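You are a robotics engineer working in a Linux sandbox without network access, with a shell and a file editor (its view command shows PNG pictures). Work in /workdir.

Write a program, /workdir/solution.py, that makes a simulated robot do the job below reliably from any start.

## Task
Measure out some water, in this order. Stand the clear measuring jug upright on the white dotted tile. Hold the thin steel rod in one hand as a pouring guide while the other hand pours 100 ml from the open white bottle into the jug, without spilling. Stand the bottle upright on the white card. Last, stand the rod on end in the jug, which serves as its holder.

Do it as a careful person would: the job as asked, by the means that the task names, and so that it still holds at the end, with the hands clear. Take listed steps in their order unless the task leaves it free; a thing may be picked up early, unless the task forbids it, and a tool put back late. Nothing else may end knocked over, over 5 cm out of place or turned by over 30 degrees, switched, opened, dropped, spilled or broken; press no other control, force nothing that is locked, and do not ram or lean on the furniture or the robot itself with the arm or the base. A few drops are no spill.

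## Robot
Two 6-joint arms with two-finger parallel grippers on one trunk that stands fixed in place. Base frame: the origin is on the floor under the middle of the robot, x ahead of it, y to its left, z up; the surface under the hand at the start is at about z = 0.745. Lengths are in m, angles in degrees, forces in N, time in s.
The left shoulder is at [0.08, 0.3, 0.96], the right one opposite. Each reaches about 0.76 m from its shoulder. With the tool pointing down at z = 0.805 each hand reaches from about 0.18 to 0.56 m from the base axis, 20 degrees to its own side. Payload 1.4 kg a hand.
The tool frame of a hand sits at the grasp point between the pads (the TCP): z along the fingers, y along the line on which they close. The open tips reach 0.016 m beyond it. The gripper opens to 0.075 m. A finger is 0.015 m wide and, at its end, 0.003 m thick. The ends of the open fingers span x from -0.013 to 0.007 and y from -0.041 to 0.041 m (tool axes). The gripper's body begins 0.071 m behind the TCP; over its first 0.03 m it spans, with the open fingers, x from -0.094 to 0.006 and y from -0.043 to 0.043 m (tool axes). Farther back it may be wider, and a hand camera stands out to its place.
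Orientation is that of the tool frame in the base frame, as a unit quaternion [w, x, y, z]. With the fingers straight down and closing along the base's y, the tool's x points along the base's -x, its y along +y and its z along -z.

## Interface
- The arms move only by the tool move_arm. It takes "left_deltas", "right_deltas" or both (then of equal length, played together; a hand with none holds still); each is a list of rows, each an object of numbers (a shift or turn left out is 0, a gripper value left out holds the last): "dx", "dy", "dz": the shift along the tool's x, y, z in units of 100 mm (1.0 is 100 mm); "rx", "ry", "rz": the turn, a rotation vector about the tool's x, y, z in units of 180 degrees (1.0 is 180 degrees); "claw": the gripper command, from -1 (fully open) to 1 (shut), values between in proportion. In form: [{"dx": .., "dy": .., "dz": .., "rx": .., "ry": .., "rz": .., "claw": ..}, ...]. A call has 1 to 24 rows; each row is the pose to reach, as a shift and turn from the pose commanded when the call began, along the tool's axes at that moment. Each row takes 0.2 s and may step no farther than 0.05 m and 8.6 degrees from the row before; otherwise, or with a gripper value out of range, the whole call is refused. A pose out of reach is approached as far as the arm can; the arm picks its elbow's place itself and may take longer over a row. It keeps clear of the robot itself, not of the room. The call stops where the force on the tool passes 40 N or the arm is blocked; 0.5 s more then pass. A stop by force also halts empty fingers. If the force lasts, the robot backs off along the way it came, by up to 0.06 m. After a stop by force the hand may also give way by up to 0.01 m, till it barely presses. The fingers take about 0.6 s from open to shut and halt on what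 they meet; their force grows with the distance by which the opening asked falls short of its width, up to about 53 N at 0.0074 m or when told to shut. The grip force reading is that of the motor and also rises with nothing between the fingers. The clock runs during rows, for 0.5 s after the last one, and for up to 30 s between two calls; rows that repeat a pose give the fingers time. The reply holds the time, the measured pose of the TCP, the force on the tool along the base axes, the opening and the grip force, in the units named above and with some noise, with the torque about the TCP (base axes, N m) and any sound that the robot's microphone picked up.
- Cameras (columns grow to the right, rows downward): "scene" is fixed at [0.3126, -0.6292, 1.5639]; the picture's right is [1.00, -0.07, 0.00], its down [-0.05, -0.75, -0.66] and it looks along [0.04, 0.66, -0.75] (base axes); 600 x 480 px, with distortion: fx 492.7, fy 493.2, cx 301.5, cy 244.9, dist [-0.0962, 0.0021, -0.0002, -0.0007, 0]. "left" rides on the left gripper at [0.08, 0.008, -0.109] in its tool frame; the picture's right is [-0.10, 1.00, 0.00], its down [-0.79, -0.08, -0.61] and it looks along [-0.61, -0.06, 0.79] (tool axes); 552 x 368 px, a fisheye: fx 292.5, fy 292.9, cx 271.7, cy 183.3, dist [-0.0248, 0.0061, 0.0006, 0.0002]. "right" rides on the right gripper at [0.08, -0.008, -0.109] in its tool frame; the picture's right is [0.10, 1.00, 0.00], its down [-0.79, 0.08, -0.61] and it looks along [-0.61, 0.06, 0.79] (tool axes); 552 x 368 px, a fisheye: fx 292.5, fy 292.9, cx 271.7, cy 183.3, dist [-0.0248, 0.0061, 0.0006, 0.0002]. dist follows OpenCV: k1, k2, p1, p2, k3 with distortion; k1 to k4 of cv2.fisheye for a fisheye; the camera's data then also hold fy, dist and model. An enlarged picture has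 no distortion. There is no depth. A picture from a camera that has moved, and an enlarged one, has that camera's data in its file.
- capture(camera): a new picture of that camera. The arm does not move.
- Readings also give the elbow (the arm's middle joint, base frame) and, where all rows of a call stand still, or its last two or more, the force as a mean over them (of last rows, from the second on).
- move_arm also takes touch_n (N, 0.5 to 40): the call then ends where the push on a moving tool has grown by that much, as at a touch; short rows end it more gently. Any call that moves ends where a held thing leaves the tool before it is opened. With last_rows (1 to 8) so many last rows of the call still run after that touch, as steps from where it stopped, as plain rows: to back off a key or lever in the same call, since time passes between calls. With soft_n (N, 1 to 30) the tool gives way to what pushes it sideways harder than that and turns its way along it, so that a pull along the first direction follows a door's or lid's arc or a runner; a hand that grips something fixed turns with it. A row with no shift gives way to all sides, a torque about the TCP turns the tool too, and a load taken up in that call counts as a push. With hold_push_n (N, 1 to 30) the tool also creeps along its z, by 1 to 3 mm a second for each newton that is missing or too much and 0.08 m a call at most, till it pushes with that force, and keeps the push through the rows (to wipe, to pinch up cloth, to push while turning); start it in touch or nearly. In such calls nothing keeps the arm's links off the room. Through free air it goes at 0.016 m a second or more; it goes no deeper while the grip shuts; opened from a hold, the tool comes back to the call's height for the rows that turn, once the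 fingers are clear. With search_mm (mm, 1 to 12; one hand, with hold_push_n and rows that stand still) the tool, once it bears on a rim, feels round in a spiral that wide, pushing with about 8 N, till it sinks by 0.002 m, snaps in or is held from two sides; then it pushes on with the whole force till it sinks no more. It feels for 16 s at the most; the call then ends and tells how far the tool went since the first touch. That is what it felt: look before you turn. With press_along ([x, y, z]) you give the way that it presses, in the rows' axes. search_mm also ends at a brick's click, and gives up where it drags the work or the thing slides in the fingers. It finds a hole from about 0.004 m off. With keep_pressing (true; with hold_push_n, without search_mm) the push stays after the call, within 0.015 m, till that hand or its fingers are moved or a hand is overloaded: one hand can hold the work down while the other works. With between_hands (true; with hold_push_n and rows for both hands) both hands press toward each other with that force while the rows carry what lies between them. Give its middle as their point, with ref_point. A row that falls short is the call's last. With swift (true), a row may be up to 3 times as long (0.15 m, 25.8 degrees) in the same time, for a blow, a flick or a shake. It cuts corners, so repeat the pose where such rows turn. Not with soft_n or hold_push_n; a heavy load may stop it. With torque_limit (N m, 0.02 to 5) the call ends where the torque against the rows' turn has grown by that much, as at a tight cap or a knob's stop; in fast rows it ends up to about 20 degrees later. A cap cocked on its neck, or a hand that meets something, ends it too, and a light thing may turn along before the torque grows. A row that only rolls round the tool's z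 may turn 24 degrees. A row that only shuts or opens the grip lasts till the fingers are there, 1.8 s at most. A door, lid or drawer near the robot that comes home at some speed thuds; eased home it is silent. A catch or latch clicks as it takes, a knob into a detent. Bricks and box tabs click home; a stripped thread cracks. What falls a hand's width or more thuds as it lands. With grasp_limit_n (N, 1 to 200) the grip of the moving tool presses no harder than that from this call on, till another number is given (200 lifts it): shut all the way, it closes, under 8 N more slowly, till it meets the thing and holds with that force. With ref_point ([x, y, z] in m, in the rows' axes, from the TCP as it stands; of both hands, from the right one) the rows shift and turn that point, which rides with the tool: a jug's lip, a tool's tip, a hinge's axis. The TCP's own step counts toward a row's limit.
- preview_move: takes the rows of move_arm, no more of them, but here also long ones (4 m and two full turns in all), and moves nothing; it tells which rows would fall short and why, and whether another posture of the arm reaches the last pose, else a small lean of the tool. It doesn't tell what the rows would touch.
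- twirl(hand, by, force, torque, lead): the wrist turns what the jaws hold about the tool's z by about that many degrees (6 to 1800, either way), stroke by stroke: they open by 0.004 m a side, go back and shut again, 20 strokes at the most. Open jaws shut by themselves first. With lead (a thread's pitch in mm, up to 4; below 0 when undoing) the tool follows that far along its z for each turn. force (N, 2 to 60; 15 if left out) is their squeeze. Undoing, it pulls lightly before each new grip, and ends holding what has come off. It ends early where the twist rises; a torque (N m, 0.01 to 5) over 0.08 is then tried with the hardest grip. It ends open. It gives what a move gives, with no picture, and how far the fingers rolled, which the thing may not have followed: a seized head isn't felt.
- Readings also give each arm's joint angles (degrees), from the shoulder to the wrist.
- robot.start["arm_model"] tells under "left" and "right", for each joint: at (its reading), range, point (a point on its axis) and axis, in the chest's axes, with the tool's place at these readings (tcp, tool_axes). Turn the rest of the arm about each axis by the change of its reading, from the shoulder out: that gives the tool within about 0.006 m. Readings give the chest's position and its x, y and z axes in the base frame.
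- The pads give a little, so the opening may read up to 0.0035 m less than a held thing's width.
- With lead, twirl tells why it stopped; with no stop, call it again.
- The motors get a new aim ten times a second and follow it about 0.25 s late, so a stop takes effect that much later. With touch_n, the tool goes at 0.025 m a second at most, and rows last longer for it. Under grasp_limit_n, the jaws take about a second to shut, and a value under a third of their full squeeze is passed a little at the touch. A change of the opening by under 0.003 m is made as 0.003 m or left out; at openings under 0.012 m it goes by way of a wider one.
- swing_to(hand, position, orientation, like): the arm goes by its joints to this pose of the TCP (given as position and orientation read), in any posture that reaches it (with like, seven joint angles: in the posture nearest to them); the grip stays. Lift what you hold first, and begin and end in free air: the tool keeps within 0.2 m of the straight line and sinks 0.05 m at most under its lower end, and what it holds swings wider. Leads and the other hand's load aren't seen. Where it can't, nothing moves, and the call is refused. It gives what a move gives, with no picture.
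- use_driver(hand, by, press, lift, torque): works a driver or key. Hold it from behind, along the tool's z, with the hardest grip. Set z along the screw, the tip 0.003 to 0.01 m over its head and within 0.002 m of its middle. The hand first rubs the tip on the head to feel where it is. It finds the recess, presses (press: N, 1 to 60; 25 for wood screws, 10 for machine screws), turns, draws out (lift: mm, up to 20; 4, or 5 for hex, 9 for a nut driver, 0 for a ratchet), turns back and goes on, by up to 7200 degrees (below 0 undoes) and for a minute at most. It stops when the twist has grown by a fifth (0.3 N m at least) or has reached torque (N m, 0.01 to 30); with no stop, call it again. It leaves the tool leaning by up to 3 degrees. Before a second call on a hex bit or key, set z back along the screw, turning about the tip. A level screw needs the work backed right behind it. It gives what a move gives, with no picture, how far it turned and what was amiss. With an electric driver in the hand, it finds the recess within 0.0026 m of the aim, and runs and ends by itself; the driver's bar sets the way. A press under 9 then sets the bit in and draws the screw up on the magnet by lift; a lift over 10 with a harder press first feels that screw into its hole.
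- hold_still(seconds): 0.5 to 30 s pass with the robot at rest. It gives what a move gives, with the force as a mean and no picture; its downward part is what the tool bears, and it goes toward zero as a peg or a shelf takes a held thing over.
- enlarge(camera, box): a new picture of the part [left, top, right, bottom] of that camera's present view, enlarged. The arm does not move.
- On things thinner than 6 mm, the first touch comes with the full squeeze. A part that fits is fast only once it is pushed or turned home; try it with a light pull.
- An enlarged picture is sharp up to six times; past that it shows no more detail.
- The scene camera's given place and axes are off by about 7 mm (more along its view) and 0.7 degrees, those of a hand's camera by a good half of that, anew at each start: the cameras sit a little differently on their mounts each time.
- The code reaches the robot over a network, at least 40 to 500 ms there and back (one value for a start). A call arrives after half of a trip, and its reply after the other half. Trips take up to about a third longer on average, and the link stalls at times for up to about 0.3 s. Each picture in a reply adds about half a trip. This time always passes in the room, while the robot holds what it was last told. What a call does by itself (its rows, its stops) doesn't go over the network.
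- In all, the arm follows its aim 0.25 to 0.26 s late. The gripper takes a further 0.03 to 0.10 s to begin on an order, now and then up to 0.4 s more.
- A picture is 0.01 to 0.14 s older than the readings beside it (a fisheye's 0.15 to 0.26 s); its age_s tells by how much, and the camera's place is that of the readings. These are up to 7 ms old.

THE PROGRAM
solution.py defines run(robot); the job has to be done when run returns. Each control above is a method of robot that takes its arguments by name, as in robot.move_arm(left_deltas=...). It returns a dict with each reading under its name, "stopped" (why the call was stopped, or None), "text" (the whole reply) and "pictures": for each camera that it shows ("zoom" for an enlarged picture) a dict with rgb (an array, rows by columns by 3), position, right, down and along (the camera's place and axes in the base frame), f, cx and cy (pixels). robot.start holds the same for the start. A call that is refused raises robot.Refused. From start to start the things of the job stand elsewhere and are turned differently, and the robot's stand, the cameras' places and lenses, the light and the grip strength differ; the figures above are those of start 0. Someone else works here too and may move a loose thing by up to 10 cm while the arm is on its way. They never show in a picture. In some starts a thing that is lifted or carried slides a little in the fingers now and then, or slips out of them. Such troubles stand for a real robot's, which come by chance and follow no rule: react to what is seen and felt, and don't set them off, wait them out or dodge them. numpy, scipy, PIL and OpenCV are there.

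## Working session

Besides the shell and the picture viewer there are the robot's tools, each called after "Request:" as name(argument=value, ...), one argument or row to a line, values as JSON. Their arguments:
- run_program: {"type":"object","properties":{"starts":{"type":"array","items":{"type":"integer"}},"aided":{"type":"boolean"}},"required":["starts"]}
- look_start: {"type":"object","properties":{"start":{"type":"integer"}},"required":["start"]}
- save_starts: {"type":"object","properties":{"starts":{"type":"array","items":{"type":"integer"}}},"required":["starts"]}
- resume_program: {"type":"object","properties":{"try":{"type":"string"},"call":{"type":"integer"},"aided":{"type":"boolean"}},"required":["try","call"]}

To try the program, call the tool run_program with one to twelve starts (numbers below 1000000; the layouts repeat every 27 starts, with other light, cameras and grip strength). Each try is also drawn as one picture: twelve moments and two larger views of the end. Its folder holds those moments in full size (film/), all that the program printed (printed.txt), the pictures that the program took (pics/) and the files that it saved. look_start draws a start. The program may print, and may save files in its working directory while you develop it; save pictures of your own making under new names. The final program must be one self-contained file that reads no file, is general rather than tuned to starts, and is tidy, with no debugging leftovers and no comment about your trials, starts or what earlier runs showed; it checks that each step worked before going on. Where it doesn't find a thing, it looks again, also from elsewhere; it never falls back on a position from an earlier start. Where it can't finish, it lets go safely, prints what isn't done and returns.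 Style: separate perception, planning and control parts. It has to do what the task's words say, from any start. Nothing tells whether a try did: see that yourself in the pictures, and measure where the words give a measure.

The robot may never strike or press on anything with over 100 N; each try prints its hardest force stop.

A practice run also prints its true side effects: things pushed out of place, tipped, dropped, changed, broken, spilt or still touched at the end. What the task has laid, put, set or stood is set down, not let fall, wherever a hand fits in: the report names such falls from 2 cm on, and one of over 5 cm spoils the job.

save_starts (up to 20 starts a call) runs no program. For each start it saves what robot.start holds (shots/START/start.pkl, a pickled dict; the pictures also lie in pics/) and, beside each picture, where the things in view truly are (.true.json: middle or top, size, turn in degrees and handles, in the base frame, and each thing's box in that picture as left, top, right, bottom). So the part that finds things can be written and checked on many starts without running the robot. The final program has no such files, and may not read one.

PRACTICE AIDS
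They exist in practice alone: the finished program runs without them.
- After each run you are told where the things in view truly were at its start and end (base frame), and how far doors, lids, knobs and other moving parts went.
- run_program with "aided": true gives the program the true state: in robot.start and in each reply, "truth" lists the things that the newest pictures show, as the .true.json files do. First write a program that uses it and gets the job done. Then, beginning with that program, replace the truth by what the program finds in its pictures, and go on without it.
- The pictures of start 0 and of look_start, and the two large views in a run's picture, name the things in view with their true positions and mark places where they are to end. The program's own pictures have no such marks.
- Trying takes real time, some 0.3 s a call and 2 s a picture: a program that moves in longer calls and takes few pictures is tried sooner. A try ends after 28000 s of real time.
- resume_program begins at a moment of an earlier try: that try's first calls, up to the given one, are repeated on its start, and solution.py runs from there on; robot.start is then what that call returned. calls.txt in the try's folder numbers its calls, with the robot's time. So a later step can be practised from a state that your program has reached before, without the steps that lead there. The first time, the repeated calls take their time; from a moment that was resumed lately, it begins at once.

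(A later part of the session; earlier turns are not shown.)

```bash
cd /workdir && cat src/54_cell.py src/50_control.py
```

```text
# ======================================================================================
# Control: both arms at the bench
# ======================================================================================


class Cell:
    """Moves the arms among the things, and keeps track of where these are."""

    def __init__(self, robot):
        self.link = Link(robot)
        self.link.wait(0.5)
        self.arms = [Arm(self.link, name) for name in SIDES]
        self.left, self.right = self.arms
        self.scene = Scene()
        self.taken_from = {}
        self.aloft = False

    def other(self, arm):
        return self.right if arm is self.left else self.left

    def free_arms(self):
        return [arm for arm in self.arms if not arm.held]

    def nearest(self, place):
        return max(self.free_arms(), key=lambda arm: SIDES[arm.name] * place[1])

    def body(self, arm):
        return Space(arm.model, arm.balls(), []).as_obstacle(arm.joints)

    def space(self, arm, without=(), alone=False):
        others = [] if alone else [self.body(self.other(arm))]
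        return Space(arm.model, arm.balls(), obstacles(self.scene, without) + others)

    def airspace(self, arm, high=False):
        """The space for quick moves, well away from the other arm; high keeps above anything that may stand on the bench."""
        layer = [block([0.15, -0.5, 0], [2, 0.55, BENCH + BOTTLE_HEIGHT + 0.005])] if high else []
        return self.space(arm, alone=True).with_obstacles(widened(self.body(self.other(arm)), 0.03), *layer)

    def route(self, arm, posture, high=False):
        space = self.airspace(arm, high)
        return next(filter(None, (space.route(arm.joints, posture, margin) for margin in (0.035, 0.02, 0.008))), None)

    def go(self, arm, posture):
        route = self.route(arm, posture)
        if not route:
            raise Trouble(f"the {arm.name} arm finds no way")
        arm.travel(route)

    def park_pose(self, arm):
        side = SIDES[arm.name]
        if arm.held:
            return tool_pose([0.27, 0.27 * side, 1.08], -rad(35) * side, rad(50))
        return tool_pose([0.27, 0.33 * side, 1.0], -rad(20) * side, rad(78))

    def park(self, arm):
        """Take an empty hand, or the one with the rod, out of the way."""
        if arm.held in (None, "rod"):
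            self.go(arm, arm.model.solve(self.park_pose(arm)))

    def lift_off(self):
        """Take the hands up from where they start: the left one under the cupboard, the right one over the bottle."""
        pose = self.left.pose
        pose[0, 3] = min(pose[0, 3], 0.28)
        self.left.glide(pose, self.park_pose(self.left))
        pose = self.right.pose
        pose[0, 3], pose[2, 3] = min(pose[0, 3], 0.48), 0.93
        self.right.glide(pose, tool_pose([pose[0, 3], -0.32, 1.0], 0, rad(75)), self.park_pose(self.right))
        self.aloft = True

    # ---------------------------------------------------------------- looking

    def viewpoints(self, arm, target, radius, distances, name=None, high=False, elevations=(35, 88)):
        """Postures from which the arm's camera has a clear view of a ball round the target."""
        postures = self.airspace(arm, high).viewpoints(target, radius, distances, rad(elevations))
        if len(postures):
            eyes = (arm.model.tool(postures) @ arm.model.mount)[:, :3, 3]
            blockers = self.space(arm, [name, "tile", "jug"]).obstacles[1:]
            seen = in_sight(eyes, ring(target, 0.6 * radius, 6), blockers).sum(1)
            postures = postures[seen >= min(6, np.percentile(seen, 70))]
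        return postures

    def tour(self, arm, postures, high=False):
        """Yields a wide view from each of the postures to which there is a way."""
        for posture in postures:
            route = self.route(arm, posture, high)
            if route:
                arm.travel(route)
                yield arm.look()

    def survey(self, arms, count=1):
        """Wide views of the whole bench, taken from above all that may stand on it."""
        views = []
        for arm in arms:
            self.park(arm)
            for y in np.array([0.22, 0.02, -0.15])[:2 + (len(arms) == 1)] * SIDES[arm.name]:
                target = np.array([self.scene.bench_edge + 0.22, y, BENCH])
                postures = self.viewpoints(arm, target, 0.1, (0.3, 0.5), high=True)
                views += self.tour(arm, varied(postures, arm.joints, count), high=True)
            self.park(arm)
        return views

    def observe(self, arm, name, count=2):
        """Wide and enlarged views of a thing from different sides."""
        other = self.other(arm)
        held = other.held == name
        target = middle_of(name, other.pose @ other.in_hand if held else self.scene[name])
        radius = {"jug": 0.11, "bottle": 0.1}.get(name, 0.085)
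        elevations = (0, 30) if held and name == "rod" else (35, 88)
        views = []
        for _ in range(3):
            postures = self.viewpoints(arm, target, radius, (0.22, 0.45), name, elevations=elevations)
            for wide in self.tour(arm, arm_views(arm.model, postures, arm.joints, target, count - len(views) // 2)):
                views += [wide, arm.zoom(wide, target + radius * np.vstack([wide.pose[:3, :2].T, -wide.pose[:3, :2].T]))]
            if len(views) == 2 * count:
                break
        return views

    def sight_tile(self, arm, place, count):
        """Views of the tile from varied postures: the wide ones, and the enlarged ones with the dots' pose."""
        postures = self.viewpoints(arm, place, 0.06, (0.25, 0.42), "tile", high=True)
        views, sightings = [], []
        for wide in self.tour(arm, varied(postures, arm.joints, count), high=True):
            views.append(wide)
            close = arm.zoom(wide, ring(place, 0.09))
            dots = find_dots(close, place)
            if dots is not None:
                sightings.append((close, dots))
        return views, sightings

    def search_tile(self, views):
        """Look closely at the white patches in these views. Returns a sighting of the tile's dots, or None."""
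        for place in white_patches(views, self.scene, 3):
            arm = self.nearest(place)
            sightings = self.sight_tile(arm, place, 1)[1]
            self.park(arm)
            if sightings:
                return sightings[0]
        return None

    def calibrate(self, place):
        """Learn the arms' errors from views of the tile. Returns the wide views taken on the way."""
        views, sightings = [], []
        for arm in self.arms:
            wide, close = self.sight_tile(arm, place, 10)
            self.park(arm)
            if len(close) < 7:
                raise Trouble(f"the {arm.name} camera saw the tile too seldom")
            views, sightings = views + wide, sightings + close
        for _ in range(4):
            dots, misfits = calibrate([arm.model for arm in self.arms], sightings)
            if misfits.max() < 2.5:
                break
            del sightings[misfits.argmax()]
        else:
            raise Trouble("the views of the tile do not agree")
        for view in views + [view for view, _ in sightings]:
            view.locate()
        self.scene.poses["tile"] = tile_from_dots(dots, [view for view, _ in sightings])
        return views

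    def get_bearings(self):
        """Find the bench and the tile, calibrate the arms, and find everything else."""
        if not self.aloft:
            self.lift_off()
        self.scene.poses.clear()
        views = [arm.look() for arm in self.arms]
        # Till the arms are calibrated, the furniture is taken to be nearer than it seems.
        self.scene.bench_edge = max(NEAREST_BENCH, (find_bench_edge(views) or 0) - 0.05)
        views += self.survey(self.arms)
        sighting = self.search_tile(views) or self.search_tile(self.survey(self.arms, 2))
        if sighting is None:
            raise Trouble("the tile is not to be seen")
        views += self.calibrate(np.array([*sighting[1][:2, 3], TILE_TOP]))
        for view in views:
            view.locate()
        self.scene.bench_edge = find_bench_edge(views) or self.scene.bench_edge
        for name in ("bottle", "card", "rod", "jug"):
            self.search(name, views)
        cap = find_cap(views, self.scene)
        if cap is not None:
            self.scene.poses["cap"] = cap

    def search(self, name, views=()):
        """Look for a thing on the whole bench, in these views and if need be in new ones."""
        self.scene.poses.pop(name, None)
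        views = list(views)
        for count in (1, 2, 3, 0):
            pose, match = find(name, views, self.scene) if views else (None, 0)
            if match > GOOD_MATCH[name]:
                self.scene.poses[name] = jug_turn(views, pose) if name == "jug" else pose
                return
            if count:
                views = self.survey(self.free_arms(), count)
        raise Trouble(f"the {name} is not to be seen")

    def locate(self, name, arm):
        """Find exactly where a thing is now."""
        for _ in range(4):
            if name not in self.scene.poses:
                self.search(name)
            before, views = self.scene[name], self.observe(arm, name, 3 if name == "jug" else 2)
            pose, match = find(name, views, self.scene) if views else (None, 0)
            if match < GOOD_MATCH[name]:
                del self.scene.poses[name]
                continue
            self.scene.poses[name] = jug_turn(views, pose, before if name in self.taken_from else None) if name == "jug" else pose
            if apart(name, pose, before) < 0.025:
                return
        raise Trouble(f"the {name} is not where it seemed to be")

    def locate_tile(self, arm):
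        before = self.scene["tile"]
        for _ in range(3):
            for view in self.observe(arm, "tile", 1)[::-1]:
                dots = find_dots(view, before[:3, 3])
                if dots is not None:
                    self.scene.poses["tile"] = tile_from_dots(dots, [view], before)
                    return
        sighting = self.search_tile(self.survey(self.free_arms()))
        if sighting is None:
            raise Trouble("the tile is not to be seen")
        self.scene.poses["tile"] = tile_from_dots(sighting[1], [sighting[0]])

    # ---------------------------------------------------------------- handling

    def take(self, arm, name, tool, lightly=False):
        """Grip a thing with the tool at this pose."""
        pose, ready = self.scene[name], arm.model.solve(backed(tool, *APPROACH[name]))
        arm.grip(OPENING[name])
        self.go(arm, ready)
        if not still_there(name, [arm.look()], self.scene):
            self.locate(name, arm)
            if apart(name, self.scene[name], pose) > 0.004:
                raise Trouble(f"the {name} is no longer where it was")
            self.go(arm, ready)
        arm.glide(blend(arm.aim, tool, 0.5))
        arm.settle(0.002, 2)
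        arm.glide(tool, step=0.008)
        arm.settle()
        self.taken_from[name] = self.scene.poses.pop(name)
        arm.held, arm.in_hand = name, inverse(tool) @ pose
        if lightly:
            arm.pinch(WIDTH[name])
        else:
            arm.grip(0)
        if not arm.has(name):
            raise Trouble(f"the fingers did not close on the {name}")

    def check_hold(self, arm):
        """Make sure that the hand still has its thing, and see how that sits in the fingers. Returns the match."""
        views, helper = [], self.other(arm)
        if arm.held != "bottle":  # the hand's own camera looks along the rod and sees little of the jug
            views = self.observe(helper, arm.held)
            self.park(helper)
            if not views:
                raise Trouble(f"the {helper.name} camera gets no view of the {arm.held}")
        own = arm.look()
        if not arm.has(arm.held):
            raise Trouble(f"the {arm.held} has left the hand")
        in_hand, match = find_in_hand(arm.held, [own, *views], own.tool, arm.in_hand)
        if match > 0.7 * GOOD_MATCH[arm.held]:
            arm.in_hand = in_hand
        return match

    def lift(self, arm):
        arm.glide(raised(arm.aim, LIFT[arm.held]), step=0.01)
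        arm.settle(0.003)

    def plan_carry(self, arm, place):
        return plan_set_down(self.space(arm), arm.held, arm.in_hand, arm.aim, place)

    def carry(self, arm, place):
        """Take the held thing upright to above this place. Returns the pose that it is to have there."""
        plan = self.plan_carry(arm, place)
        if plan is None:
            raise Trouble(f"there is no way to carry the {arm.held} to its place")
        arm.haul(*plan[2])
        return plan[1] @ arm.in_hand

    def set_down(self, arm, pose, opening=None):
        """Lower the held thing to where it rests at this pose, and let go of it."""
        tool = pose @ inverse(arm.in_hand)
        arm.glide(raised(tool, 0.008), step=0.012)
        arm.settle()
        arm.glide(raised(tool, -0.002), step=0.003)
        arm.settle(0.0025, 2)
        self.let_go(arm, pose, opening)

    def let_go(self, arm, pose, opening=None):
        """Open the hand and draw it back from its thing, which stays at this pose."""
        name = arm.held
        arm.held, arm.slipped, self.scene.poses[name] = None, False, pose
        arm.grip(opening or OPENING[name])
        away = backed(arm.aim, *APPROACH[name])
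        arm.glide(away if np.isfinite(arm.model.solve(away)).all() else raised(arm.aim, 0.02))

    def put_back(self, arm):
        """Return the held thing to where it was taken from."""
        pose = self.taken_from[arm.held]
        if arm.held != "rod":
            return self.set_down(arm, self.carry(arm, pose[:3, 3]))
        tools = plan_rod_raising(self.space(arm), pose)
        if tools is None or tilt_of(arm.in_hand) < rad(120):
            self.go(arm, arm.model.solve(raised(pose @ inverse(arm.in_hand), CARRY)))
            return self.set_down(arm, pose)
        self.go(arm, arm.model.solve(raised(tools[-1], CARRY)))
        arm.glide(tools[-1], step=0.01)
        arm.grip(0, LIGHT_GRIP)
        arm.glide(*tools[::-1], step=0.012, swing=rad(4))
        self.let_go(arm, pose)

    def recover(self):
        """After trouble: see what the hands still hold, and draw back from what they have lost."""
        for arm in self.arms:
            if arm.held and not arm.slipped:
                arm.grip(0)
            if arm.held and not arm.has(arm.held):
                self.let_go(arm, self.scene.landing(arm.held, arm.pose @ arm.in_hand))
            arm.slipped = False
        for arm in self.free_arms():
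            self.park(arm)


# ======================================================================================
# Control
# ======================================================================================

MAX_ROWS = 24
LIGHT_GRIP = 1.5  # newtons; a rod held like this swings by its own weight
JOINT_LAG = rad([0.16, 0.36, 0.34, 0.25, 0.28, 0.22])  # how far friction makes a moving joint trail


class Link:
    """The robot's calls, and its newest readings."""

    def __init__(self, robot):
        self.robot, self.readings = robot, robot.start
        self.on_stop = []

    def call(self, name, **arguments):
        try:
            reply = getattr(self.robot, name)(**arguments)
        except self.robot.Refused as refusal:
            raise Trouble(f"the robot refused {name}: {refusal}") from None
        if "left_position" in reply:
            self.readings = reply
        reason = reply.get("stopped") or next((line for line in reply["text"].splitlines() if "out of reach" in line), None)
        if reason:
            self.readings = self.robot.hold_still(seconds=0.5)
            for notify in self.on_stop:
                notify(reason)
            raise Trouble(f"{name}: {reason}")
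        return reply

    def wait(self, seconds):
        self.call("hold_still", seconds=seconds)


class Arm:
    """Moves one arm to true poses, and takes pictures with its camera."""

    def __init__(self, link, name):
        self.link, self.name = link, name
        picture = link.call("capture", camera=name)["pictures"][name]
        self.model = ArmModel(name, inverse(self.read_pose()) @ camera_pose(picture))
        self.held, self.in_hand = None, None  # what the hand holds, and that thing's pose in the tool frame
        self.slipped = False
        self.start_afresh()
        link.on_stop.append(self.note_stop)

    def note_stop(self, reason):
        if f"{self.name} hand" in reason or not any(f"{name} hand" in reason for name in SIDES):
            self.slipped |= "left the tool" in reason
            self.start_afresh()

    def start_afresh(self):
        self.command = self.read_pose()
        self.trim = np.zeros(6)  # added to the joint angles to work off what friction and load leave
        self.drift = np.zeros(6)  # the way in which each joint last moved, from -1 to 1

    def reading(self, what):
        return self.link.readings[f"{self.name}_{what}"]

    def read_pose(self):
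        pose = shift(self.reading("position"))
        pose[:3, :3] = Rotation.from_quat(np.roll(self.reading("orientation"), -1)).as_matrix()
        return pose

    @property
    def gap(self):
        return self.reading("finger_gap")

    @property
    def joints(self):
        return self.model.true_joints(self.read_pose())

    @property
    def pose(self):
        return self.model.tool(self.joints)

    @property
    def wanted(self):
        """The joint angles that the present command is meant to give."""
        return self.model.true_joints(self.command) - self.trim - self.drift * JOINT_LAG

    @property
    def aim(self):
        return self.model.tool(self.wanted)

    def has(self, name):
        """Whether the fingers are closed to the width of this thing."""
        return not self.slipped and -0.005 < self.gap - WIDTH[name] < 0.006

    def balls(self):
        load = [placed(self.in_hand, BALLS[self.held])] if self.held else []
        return np.vstack([hand_balls(self.gap), *load])

    def send(self, commands, gap=None, **options):
        """Play commanded poses, one a row."""
        for first in range(0, len(commands), MAX_ROWS):
            part = commands[first:first + MAX_ROWS]
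            steps = inverse(self.command) @ part
            values = np.c_[steps[:, :3, 3] * 10, rotation_vector(steps) / math.pi]
            rows = [dict(zip(("dx", "dy", "dz", "rx", "ry", "rz"), map(float, row))) for row in values]
            if gap is not None:
                rows[0]["claw"] = float(np.clip(1 - 2 * gap / FULL_GAP, -1, 1))
            self.link.call("move_arm", **{f"{self.name}_deltas": rows}, **options)
            self.command = part[-1]

    def follow(self, postures, step, swing, trim=None):
        """Pass through closely spaced joint postures, at no more than this step and swing a row."""
        trim = self.trim if trim is None else trim
        aims = np.vstack([self.wanted + self.trim, postures + trim])
        tools = self.model.tool(aims)
        spin, way = difference(tools[1:], tools[:-1])
        effort = np.max([norm(way) / step, norm(spin) / swing, np.abs(np.diff(aims, axis=0)).max(1) / rad(9)], 0)
        progress = np.r_[0, np.cumsum(effort + 1e-9)]
        count = math.ceil(progress[-1])
        # Half steps at both ends make for a soft start and stop, and a last row of rest for sharp pictures.
        marks = np.r_[0, (np.arange(count) + 0.5) / count, 1, 1] * progress[-1]
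        aims = np.stack([np.interp(marks, progress, angles) for angles in aims.T], 1)
        drifts = [self.drift]
        for move in np.diff(aims, axis=0):
            drifts.append(np.clip(drifts[-1] + move / rad(0.12), -1, 1))
        self.send(self.model.read_tool(aims + np.array(drifts) * JOINT_LAG)[1:])
        self.trim, self.drift = trim, drifts[-1]

    def travel(self, route):
        """Go through free air by way of these joint postures."""
        corners = [self.wanted, *route]
        postures = np.vstack([np.linspace(a, b, int(np.abs(b - a).max() / 0.02) + 2)[1:]
                              for a, b in zip(corners, corners[1:])])
        self.follow(postures, 0.034, rad(6.2), np.zeros(6))

    def glide(self, *poses, step=0.02, swing=rad(5)):
        """Take the tool along straight lines through these true poses."""
        postures = self.model.solve(polyline([self.aim, *poses]))
        if not np.isfinite(postures).all():
            raise Trouble(f"a pose is out of the {self.name} arm's reach")
        self.follow(postures, step, swing)

    def haul(self, *poses):
        """Glide with a load, in short stages, so that it does not sag on the way."""
        for pose in polyline([self.aim, *poses], 0.07, rad(25)):
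            self.glide(pose)
            self.settle(0.004, 3)

    def settle(self, tolerance=0.0012, tries=4):
        """Work off the lag that friction and load leave."""
        wanted = self.wanted
        for _ in range(tries):
            spin, way = difference(self.model.tool(wanted), self.pose)
            if norm(way) < tolerance and norm(spin) < 8 * tolerance:
                return
            self.follow(wanted[None], 0.01, rad(3), np.clip(self.trim + 0.8 * (wanted - self.joints), -0.05, 0.05))

    def relax(self):
        """Stop pushing against the joints' friction, which would make them creep."""
        self.send(self.model.read_tool(self.wanted + self.trim)[None])
        self.drift = np.zeros(6)

    def grip(self, gap, force=200):
        self.send(np.array([self.command] * 3), gap, grasp_limit_n=force)

    def pinch(self, width):
        """Hold a thing lightly. The fingers may stall short of it or bite too hard, and then try again."""
        force = LIGHT_GRIP
        for _ in range(5):
            self.grip(width + 0.006)
            self.grip(0, force)
            if self.gap > width + 0.001:
                force += 0.5
            elif self.reading("grip_force") < force + 10:
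                return

    def look(self):
        for _ in range(3):
            picture = self.link.call("capture", camera=self.name)["pictures"][self.name]
            view = View(picture, self.model, self.gap)
            if norm(view.read_tool[:3, 3] - self.reading("position")) < 0.001:
                break
            self.link.wait(0.5)
        return view

    def zoom(self, wide, points):
        picture = self.link.call("enlarge", camera=self.name, box=wide.box_round(points))["pictures"]["zoom"]
        return View(picture, self.model, self.gap)
```

```bash
cd /workdir && cat src/36_finding.py src/38_water.py src/25_things.py
```

```text
# ======================================================================================
# Perception: finding the things on the bench
# ======================================================================================

SHAPES = {
    "jug": Lathe(((JUG_FOOT, 0, JUG_RIM - 0.0005, JUG_HEIGHT, 8),),
                 ((JUG_RIM - 0.0005, JUG_HEIGHT + 0.0005, 44, True), (0.0475, 0.0045, 14, True), (0.05, 0.001, 9, False))),
    "bottle": Lathe(((BOTTLE_RADIUS, 0.01, BOTTLE_RADIUS, 0.124, 10), (0.032, 0.131, 0.018, 0.158, 4)),
                    (*((BOTTLE_RADIUS, height, 8, False) for height in (0.004, 0.038, 0.103, 0.113)),
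                     (0.0177, 0.1705, 5, False), (0.0137, BOTTLE_HEIGHT, 10, True))),
    "rod": Lathe(((ROD_FOOT, 0.001, ROD_FOOT, 0.022, 6), (ROD_FOOT, 0.022, ROD_RADIUS, 0.03, 8),
                  (ROD_RADIUS, 0.03, ROD_RADIUS, 0.148, 12)), ((ROD_FOOT, 0, 10, True), (0.005, ROD_LENGTH, 6, True))),
    "card": Rectangle(CARD_HALF),
}
ROD_TOP = Lathe(((ROD_RADIUS, 0.065, ROD_RADIUS, 0.148, 16),))  # the part that shows well inside the jug
JUG_HANDLE = ((Lathe(((0.0058, 0.03, 0.0072, 0.12, 14),)), shift([0.0945, 0, 0]), 0.75),
              (Lathe(((0.008, 0.063, 0.008, 0.085, 5),)), shift([0, 0, 0.133]) @ turn(Y, math.pi / 2), 0.25))
JUG_SCALE = rad(-83)
GOOD_MATCH = {"jug": 0.17, "bottle": 0.3, "rod": 0.28, "card": 0.4}
ROD_IN_JUG_MATCH = 0.28


class Map:
    """A grid of points on the bench, and what the pictures show there."""

    def __init__(self, low, high, step):
        x, y = np.meshgrid(np.arange(low[0], high[0], step), np.arange(low[1], high[1], step), indexing="ij")
        self.points, self.step = np.stack([x, y, BENCH + 0 * x], -1), step

    def layers(self, views, height=0.0):
        """For each view: the logarithm of its colours on the grid, levelled, and where they can be used."""
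        for view in views:
            pixels = view.project(self.points + height * UP)
            colour, usable = np.log(sample(view.rgb.astype(np.float32), pixels) + 12), view.usable(pixels)
            if usable.any():
                yield colour - np.median(colour[usable], 0), usable

    def colours(self, views, height=0.0):
        """The median over the views, which leaves out what stands above the bench."""
        stack = np.sort([np.where(usable[..., None], colour, np.inf) for colour, usable in self.layers(views, height)], 0)
        middle = np.maximum(np.isfinite(stack).sum(0) - 1, 0) // 2
        return np.nan_to_num(np.take_along_axis(stack, middle[None], 0)[0], posinf=0.0)

    def bar(self, yaw, half_length, half_width):
        """Filter that takes the mean over a turned rectangle."""
        points = np.abs(sheet(turn(Z, -yaw), 0.11, self.step)[..., :2])
        return np.clip(([half_length, half_width] - points) / self.step + 0.5, 0, 1).prod(-1).T

    def mean(self, image, weights):
        return cv2.filter2D(image.astype(np.float32), -1, weights / weights.sum(), borderType=cv2.BORDER_CONSTANT)

    def apart_from(self, scene, names):
        radii = {"tile": 0.065, "card": 0.05, "bottle": 0.05, "jug": 0.05, "cap": 0.03}
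        clear = np.ones(self.points.shape[:2], bool)
        for name in set(names) & set(scene.poses):
            clear &= norm(self.points[..., :2] - scene.place(name)[:2]) > radii[name]
        return clear

    def peaks(self, score, count, apart=0.04):
        """Grid indices of the best places, some way from each other."""
        score = score.copy()
        for _ in range(count):
            index = np.unravel_index(score.argmax(), score.shape)
            yield index
            score[norm(self.points - self.points[index]) < apart] = -np.inf


def bench_map(scene, step):
    return Map((scene.bench_edge, -0.42), (scene.bench_edge + BENCH_DEPTH + 0.02, 0.55), step)


def find_bench_edge(views):
    """Where the dark floor gives way to the bench, or None."""
    area = Map((0.12, -0.15), (0.5, 0.35), 0.004)
    profile = np.median(np.exp(area.colours(views).mean(2)), 1)
    rise = ndimage.gaussian_filter1d(profile, 2, order=1) / profile[-15:].mean()
    return area.points[rise.argmax(), 0, 0] if rise.max() > 0.03 else None


def white_patches(views, scene, count):
    """Places where the tile may be."""
    area = bench_map(scene, 0.005)
    light = area.colours(views, TILE_TOP - BENCH).mean(2)
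    return [area.points[index] for index in area.peaks(blur(light, 4) - blur(light, 12), count, 0.09)]


def find_cap(views, scene):
    area = bench_map(scene, 0.004)
    colour = area.colours(views, 0.01)
    blue = blur(colour[..., 2] - colour[..., 0], 2) * area.apart_from(scene, ["bottle"])
    return shift(area.points[next(area.peaks(blue, 1))]) if blue.max() > 0.5 else None


def card_guesses(name, area, views, scene):
    yaws = rad(np.arange(0, 180, 10))
    light = area.colours(views).mean(2)
    scores = []
    for yaw in yaws:
        inner, outer = area.bar(yaw, *CARD_HALF), area.bar(yaw, *(CARD_HALF + 0.012))
        scores.append(area.mean(light, inner) - area.mean(light, outer - inner))
    scores = np.array(scores) * area.apart_from(scene, ["tile"])
    return [raised(shift(area.points[i, j]), CARD_TOP - BENCH) @ turn(Z, yaws[scores[:, i, j].argmax()])
            for i, j in area.peaks(scores.max(0), 2)]


def rod_guesses(name, area, views, scene):
    yaws = rad(np.arange(0, 180, 5))
    edges, weight = 0.0, 1.0
    for colour, usable in area.layers(views, 0.005):
        light = blur(colour.mean(2), 0.7)
        dx, dy = np.gradient(light)
        usable = cv2.erode(usable.astype(np.uint8), np.ones((5, 5)))
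        edges = edges + usable * (dx + 1j * dy) ** 2 / (dx * dx + dy * dy + 0.03 ** 2)
        weight = weight + usable
    on_bench = np.abs(area.points[..., 0] - scene.bench_edge - BENCH_DEPTH / 2) < BENCH_DEPTH / 2 - 0.012
    edges = edges / weight * on_bench * area.apart_from(scene, ["tile", "bottle"])
    if "card" in scene.poses:
        edges *= (np.abs(apply(inverse(scene["card"]), area.points)[..., :2]) > CARD_HALF + 0.008).any(-1)
    scores = []
    for yaw in yaws:
        along = -(edges * np.exp(-2j * yaw)).real
        inner, outer = area.bar(yaw, ROD_LENGTH / 2, 0.007), area.bar(yaw, ROD_LENGTH / 2 + 0.03, 0.007)
        scores.append(area.mean(along, inner) - 0.8 * area.mean(along, outer - inner))
    scores = np.array(scores)
    return [lying_rod(area.points[i, j], yaws[scores[:, i, j].argmax()]) for i, j in area.peaks(scores.max(0), 3)]


def standing_guesses(name, area, views, scene):
    clear = area.apart_from(scene, ["tile", "bottle", "card"] if name == "jug" else ["tile"])
    scores = np.zeros(clear.shape)
    scores[clear] = outline_score(SHAPES[name], shift(area.points[clear]), views, 0.0025)
    return [shift(area.points[index]) for index in area.peaks(scores, 2)]


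def scale_marks(views, pose, yaws):
    """How much red print shows on the jug's wall towards each of the yaws."""
    angles, heights = np.meshgrid(yaws, np.arange(0.012, 0.128, 0.001))
    points = apply(pose, jug_radius(heights)[..., None] * heading(angles) + heights[..., None] * UP)
    total, count = 0.0, 0.5
    for view in views:
        colour = np.log(view.rgb.astype(np.float32) + 12)
        red = blur(colour[..., 0] - colour[..., 1], 0.8)
        marks = np.clip(red - blur(red, 0.008 * view.focal[0] / norm(pose[:3, 3] - view.eye)) - 0.05, 0, 0.1)
        pixels = view.project(points)
        facing = (unit(view.eye - points) * (heading(angles) @ pose[:3, :3].T)).sum(-1)
        weight = view.usable(pixels) * np.clip(4 * facing, 0, 1)
        total, count = total + weight * sample(marks, pixels), count + weight
    return ndimage.gaussian_filter1d((total / count).mean(0), len(yaws) / 24, mode="wrap")


def jug_turn(views, pose, before=None):
    """The jug's pose turned about its axis to match its handle and scale; in doubt, as it was before."""
    yaws = rad(np.arange(0, 360, 1.5))
    turned = pose @ turn(Z, yaws)
    scores = sum(share * outline_score(part, turned @ offset, views, 0.001) for part, offset, share in JUG_HANDLE)
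    scores = scores + np.minimum(40 * scale_marks(views, pose, yaws + JUG_SCALE), 0.2)
    if before is not None:
        scores += 0.1 * np.exp(-(wrap(yaws + yaw_of(pose) - yaw_of(before)) / rad(15)) ** 2)
    return turned[scores.argmax()]


def refit(name, views, guess, reach):
    """Fit a thing that stands or lies on a level top; returns its pose and how well it matches."""
    if name != "rod":
        return fit(SHAPES[name], views, guess, [0, 0, 12 * reach * (name == "card"), reach, reach, 0])
    middle, yaw = middle_of(name, guess), math.atan2(guess[1, 2], guess[0, 2])
    frame = shift(middle) @ turn(Z, yaw)
    return max((fit(SHAPES[name], views, lying_rod(middle, way), [0, 0, 8 * reach, 1.5 * reach, reach / 2, 0], frame)
                for way in (yaw, yaw + math.pi)), key=lambda found: found[1])


def find(name, views, scene):
    """The best match for a thing, round where it was last seen or else anywhere: its pose and how well it matches."""
    area, guesses = bench_map(scene, {"rod": 0.002, "card": 0.004}.get(name, 0.006)), []
    if name in scene.poses:
        near, reach = middle_of(name, scene[name]), 0.13 if name in ("jug", "bottle") else 0.22
        area = Map(np.maximum(near - reach, area.points[0, 0]), np.minimum(near + reach, area.points[-1, -1]), area.step)
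        guesses.append(scene[name])
    wide = [view for view in views if view.fisheye is not None]
    guesses += {"rod": rod_guesses, "card": card_guesses}.get(name, standing_guesses)(name, area, wide, scene)
    return max((refit(name, views[::1 + len(views) // 12], guess, 0.01) for guess in guesses), key=lambda found: found[1])


def still_there(name, views, scene):
    """Whether the views bear out the place where a thing was last seen."""
    match = refit(name, views, scene[name], 0.003)[1]
    rival, rival_match = find(name, views, scene)
    return match > 0.7 * GOOD_MATCH[name] and not (rival_match > match + 0.04 and 0.01 < apart(name, rival, scene[name]) < 0.12)


# How far a held thing may have turned and shifted about the pads; y is the line on which they close, z the thing's axis.
PLAY_IN_HAND = {"jug": [0.04, 0.08, 0.2, 0.004, 0.003, 0.008], "bottle": [0.02, 0.1, 0, 0.005, 0.002, 0.008],
                "rod": [0.03, 0.3, 0, 0.003, 0.002, 0.008]}


def find_in_hand(name, views, tool, guess):
    """Pose of a held thing in the tool frame, and how well it matches."""
    pose = tool @ guess
    frame = shift(apply(tool, PAD_DEPTH * UP))
    frame[:3, 2], frame[:3, 0] = pose[:3, 2], unit(np.cross(tool[:3, 1], pose[:3, 2]))
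    frame[:3, 1] = np.cross(frame[:3, 2], frame[:3, 0])
    fits = [fit(SHAPES[name], views, pose @ shift(slide * UP), PLAY_IN_HAND[name], frame, 0.015)
            for slide in (0, 0, -0.008, -0.016, -0.026, 0.008)]
    found, match = max(fits, key=lambda entry: entry[1] - 2 * apart(name, entry[0], pose))
    return inverse(tool) @ found, match


def find_rod_in_jug(views, jug, guess):
    """The best match for a rod that stands on the jug's floor: its pose and how well it matches."""
    lean, bearing, out, veer = grid(rad(np.arange(0, 38, 4)), rad(np.arange(0, 360, 10)), np.arange(0, 0.04, 0.006),
                                    rad(np.arange(0, 360, 20)))
    rods = leaning_rod(jug[:3, 3] + out[:, None] * heading(bearing + veer), bearing, lean)
    reach = norm((rods[:, :3, 3] + ROD_LENGTH * rods[:, :3, 2] - jug[:3, 3])[:, :2])
    rods = rods[(lean == 0) | (np.abs(reach - JUG_RIM + 0.009) < 0.005)]
    guesses = list(rods[np.argsort(-outline_score(ROD_TOP, rods, views, 0.002))[:3]])
    if guess is not None and tilt_of(guess) < rad(45):
        guesses.append(guess)
    return max((fit(ROD_TOP, views, rod, [0.08, 0.08, 0, 0.008, 0.008, 0]) for rod in guesses), key=lambda found: found[1])


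# ======================================================================================
# Perception: the water
# ======================================================================================

WATER_INDEX = 1.333


def jug_volume(depth):
    """Millilitres that the jug holds at this depth."""
    return 1e6 * math.pi * depth * (0.0474 + 0.0355 * depth) ** 2


def seen_through_water(points, eye, depth):
    """Where on their own level the points seem to lie when a sheet of water covers them."""
    out, height = points[..., :2] - eye[:2], eye[2] - points[..., 2:]
    slope = norm(out)[..., None] / height
    for _ in range(3):
        stretch = height / (height - depth + depth / np.sqrt(WATER_INDEX ** 2 + (WATER_INDEX ** 2 - 1) * slope ** 2))
        slope = stretch * norm(out)[..., None] / height
    return np.concatenate([eye[:2] + stretch * out, points[..., 2:]], -1)


class WaterGauge:
    """Tells the water's depth from how it magnifies the tile's dots for a camera that keeps its place."""

    def __init__(self, view, dots, jug, depth):
        self.dots, self.bias = dots, np.zeros_like(TILE_DOTS)
        self.depth = self.first_depth = depth
        self.zeros = [0.0]  # what it showed, beyond the first depth, while no water had run
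        for _ in range(3):
            offsets, contrast = self.offsets(view, depth)
            self.bias = self.bias + offsets
        places = apply(dots, TILE_DOTS)
        entry = places + (view.eye - places) * 0.02 / (view.eye[2] - TILE_TOP)
        under_water = np.maximum(norm((places - jug[:3, 3])[:, :2]), norm((entry - jug[:3, 3])[:, :2])) < 0.0425
        self.usable = under_water & (contrast > 0.1) & (norm(offsets) < 0.0001) & view.usable(view.project(places))

    def expected(self, view, points, depth):
        return seen_through_water(apply(self.dots, points), view.eye, depth)

    def offsets(self, view, depth):
        return dot_offsets(grey(view), lambda points: view.project(self.expected(view, points + self.bias[:, None], depth)))

    def measure(self, view):
        """The depth, and how far the dots stray from it, which tells of ripples; None if they do not show."""
        depth = self.depth
        for _ in range(4):
            offsets, contrast = self.offsets(view, depth)
            good = self.usable & (contrast > 0.1)
            if good.sum() < 8:
                return None
            per_depth = (self.expected(view, TILE_DOTS, depth + 0.001) - self.expected(view, TILE_DOTS, depth)) / 0.001
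            causes = np.stack([per_depth @ self.dots[:3, :3], np.cross(UP, TILE_DOTS), *np.eye(3)[:2, None] + 0 * TILE_DOTS], -1)
            weight = np.ones(good.sum())
            for _ in range(5):
                rows = np.vstack([(causes[good] * weight[:, None, None]).reshape(-1, 4), 0.1 * np.eye(4)[2:]])
                values = np.linalg.lstsq(rows, np.r_[(offsets[good] * weight[:, None]).ravel(), 0, 0], rcond=None)[0]
                stray = norm(offsets[good] - causes[good] @ values)
                weight = 1 / np.hypot(1, stray / (1.5 * np.median(stray) + 1e-6))
            depth = float(np.clip(depth + values[0], -0.003, 0.05))
        self.depth = depth
        return depth, np.median(stray)

    def level(self, readings, patient):
        """The depth that these readings agree on; None if it is worth waiting for the water to calm down."""
        depths, strays = np.array(readings[-4 if patient else -8:]).T
        calm, rise = strays < 0.00003, depths[-1] - self.first_depth
        if calm.all() and abs(rise) < 0.001:
            self.zeros.append(rise)
        elif patient and not (calm.sum() == 4 and np.ptp(depths) < 0.0008):
            return None
        return float(np.median(depths) - np.median(self.zeros[-4:]))


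# ======================================================================================
# The things. Each has its frame at the middle of its foot, with z upward when it stands.
# ======================================================================================

BENCH, BENCH_DEPTH, NEAREST_BENCH = 0.745, 0.42, 0.18
TILE_TOP = BENCH + 0.016
CARD_TOP = BENCH + 0.002
CARD_HALF = np.array([0.0635, 0.038])
CAP_RADIUS = 0.018

# The jug's x axis points to its handle.
JUG_HEIGHT, JUG_FLOOR, JUG_FOOT, JUG_RIM = 0.145, 0.003, 0.0495, 0.06
JUG_TAPER = math.atan2(JUG_RIM - JUG_FOOT, JUG_HEIGHT)
JUG_OUTLINE = np.array([(0, 0), (JUG_FOOT, 0), (JUG_RIM, JUG_HEIGHT)])
JUG_FITTINGS = np.array([(-0.06, 0, 0.136, 0.012), (0.068, 0, 0.133, 0.011), (0.082, 0, 0.133, 0.011)]
                        + [(0.094, 0, z, 0.012) for z in np.linspace(0.038, 0.128, 7)])

BOTTLE_HEIGHT, BOTTLE_RADIUS, BOTTLE_LIP = 0.188, 0.034, 0.014
BOTTLE_BALLS = np.array([(0, 0, z, 0.035) for z in np.linspace(0.035, 0.124, 5)]
                        + [(0, 0, 0.15, 0.022), (0, 0, 0.172, 0.018)]
                        + [(0.024 * math.cos(a), 0.024 * math.sin(a), 0.011, 0.011) for a in np.arange(8) * math.pi / 4])

# The rod's foot is its thick end.
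ROD_LENGTH, ROD_FOOT, ROD_RADIUS = 0.15, 0.009, 0.0055
ROD_PINCH, PAD_DEPTH = 0.13, 0.0095  # where along it the rod is pinched, and how far beyond the TCP
ROD_BALLS = np.array([(0, 0, z, 0.01 if z < 0.03 else 0.0065) for z in np.linspace(0.007, 0.145, 18)])


def jug_radius(height):
    return JUG_FOOT + height * math.tan(JUG_TAPER)


JUG_BALLS = np.vstack([JUG_FITTINGS, [(*point, 0.012) for z in (0.012, 0.05, 0.09, 0.133)
                                      for point in ring([0, 0, z], jug_radius(z) - 0.01, 14)]])
HEIGHTS = {"jug": JUG_HEIGHT, "bottle": BOTTLE_HEIGHT, "rod": ROD_LENGTH}
BALLS = {"jug": JUG_BALLS, "bottle": BOTTLE_BALLS, "rod": ROD_BALLS}


def lying_rod(middle, yaw):
    """Pose of the rod on the bench, with its thin end towards the yaw."""
    pose = turn(Z, yaw) @ shift([0, 0, BENCH + 0.0074]) @ turn(Y, rad(91.6)) @ shift([0, 0, -ROD_LENGTH / 2])
    pose[..., :2, 3] += np.asarray(middle)[..., :2]
    return pose


def leaning_rod(place, bearing, lean):
    """Pose of the rod on the floor of a jug whose foot is level with this place, leaning towards the bearing."""
    return shift(place + JUG_FLOOR * UP) @ turn(Z, bearing) @ shift([ROD_FOOT, 0, 0]) @ turn(Y, lean) @ shift([-ROD_FOOT, 0, 0])


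def middle_of(name, pose):
    return apply(pose, HEIGHTS.get(name, 0) / 2 * UP)


def apart(name, pose, other):
    return norm(middle_of(name, pose) - middle_of(name, other))


def placed(pose, balls):
    return np.c_[apply(pose, balls[:, :3]), balls[:, 3]]


@dataclass
class Scene:
    """Where things were last seen."""
    bench_edge: float = NEAREST_BENCH
    poses: dict = field(default_factory=dict)

    def __getitem__(self, name):
        return self.poses[name]

    def place(self, name):
        return self.poses[name][:3, 3]

    def dots(self):
        return self.poses["tile"] @ shift(-TILE_MIDDLE)

    def landing(self, name, pose):
        """Where a thing comes to rest if it falls straight down from this pose."""
        if name == "rod":
            return lying_rod(middle_of(name, pose), math.atan2(pose[1, 2], pose[0, 2]))
        over_tile = norm((pose[:3, 3] - self.place("tile"))[:2]) < 0.045
        return shift([*pose[:2, 3], TILE_TOP if over_tile else BENCH]) @ turn(Z, yaw_of(pose))
```

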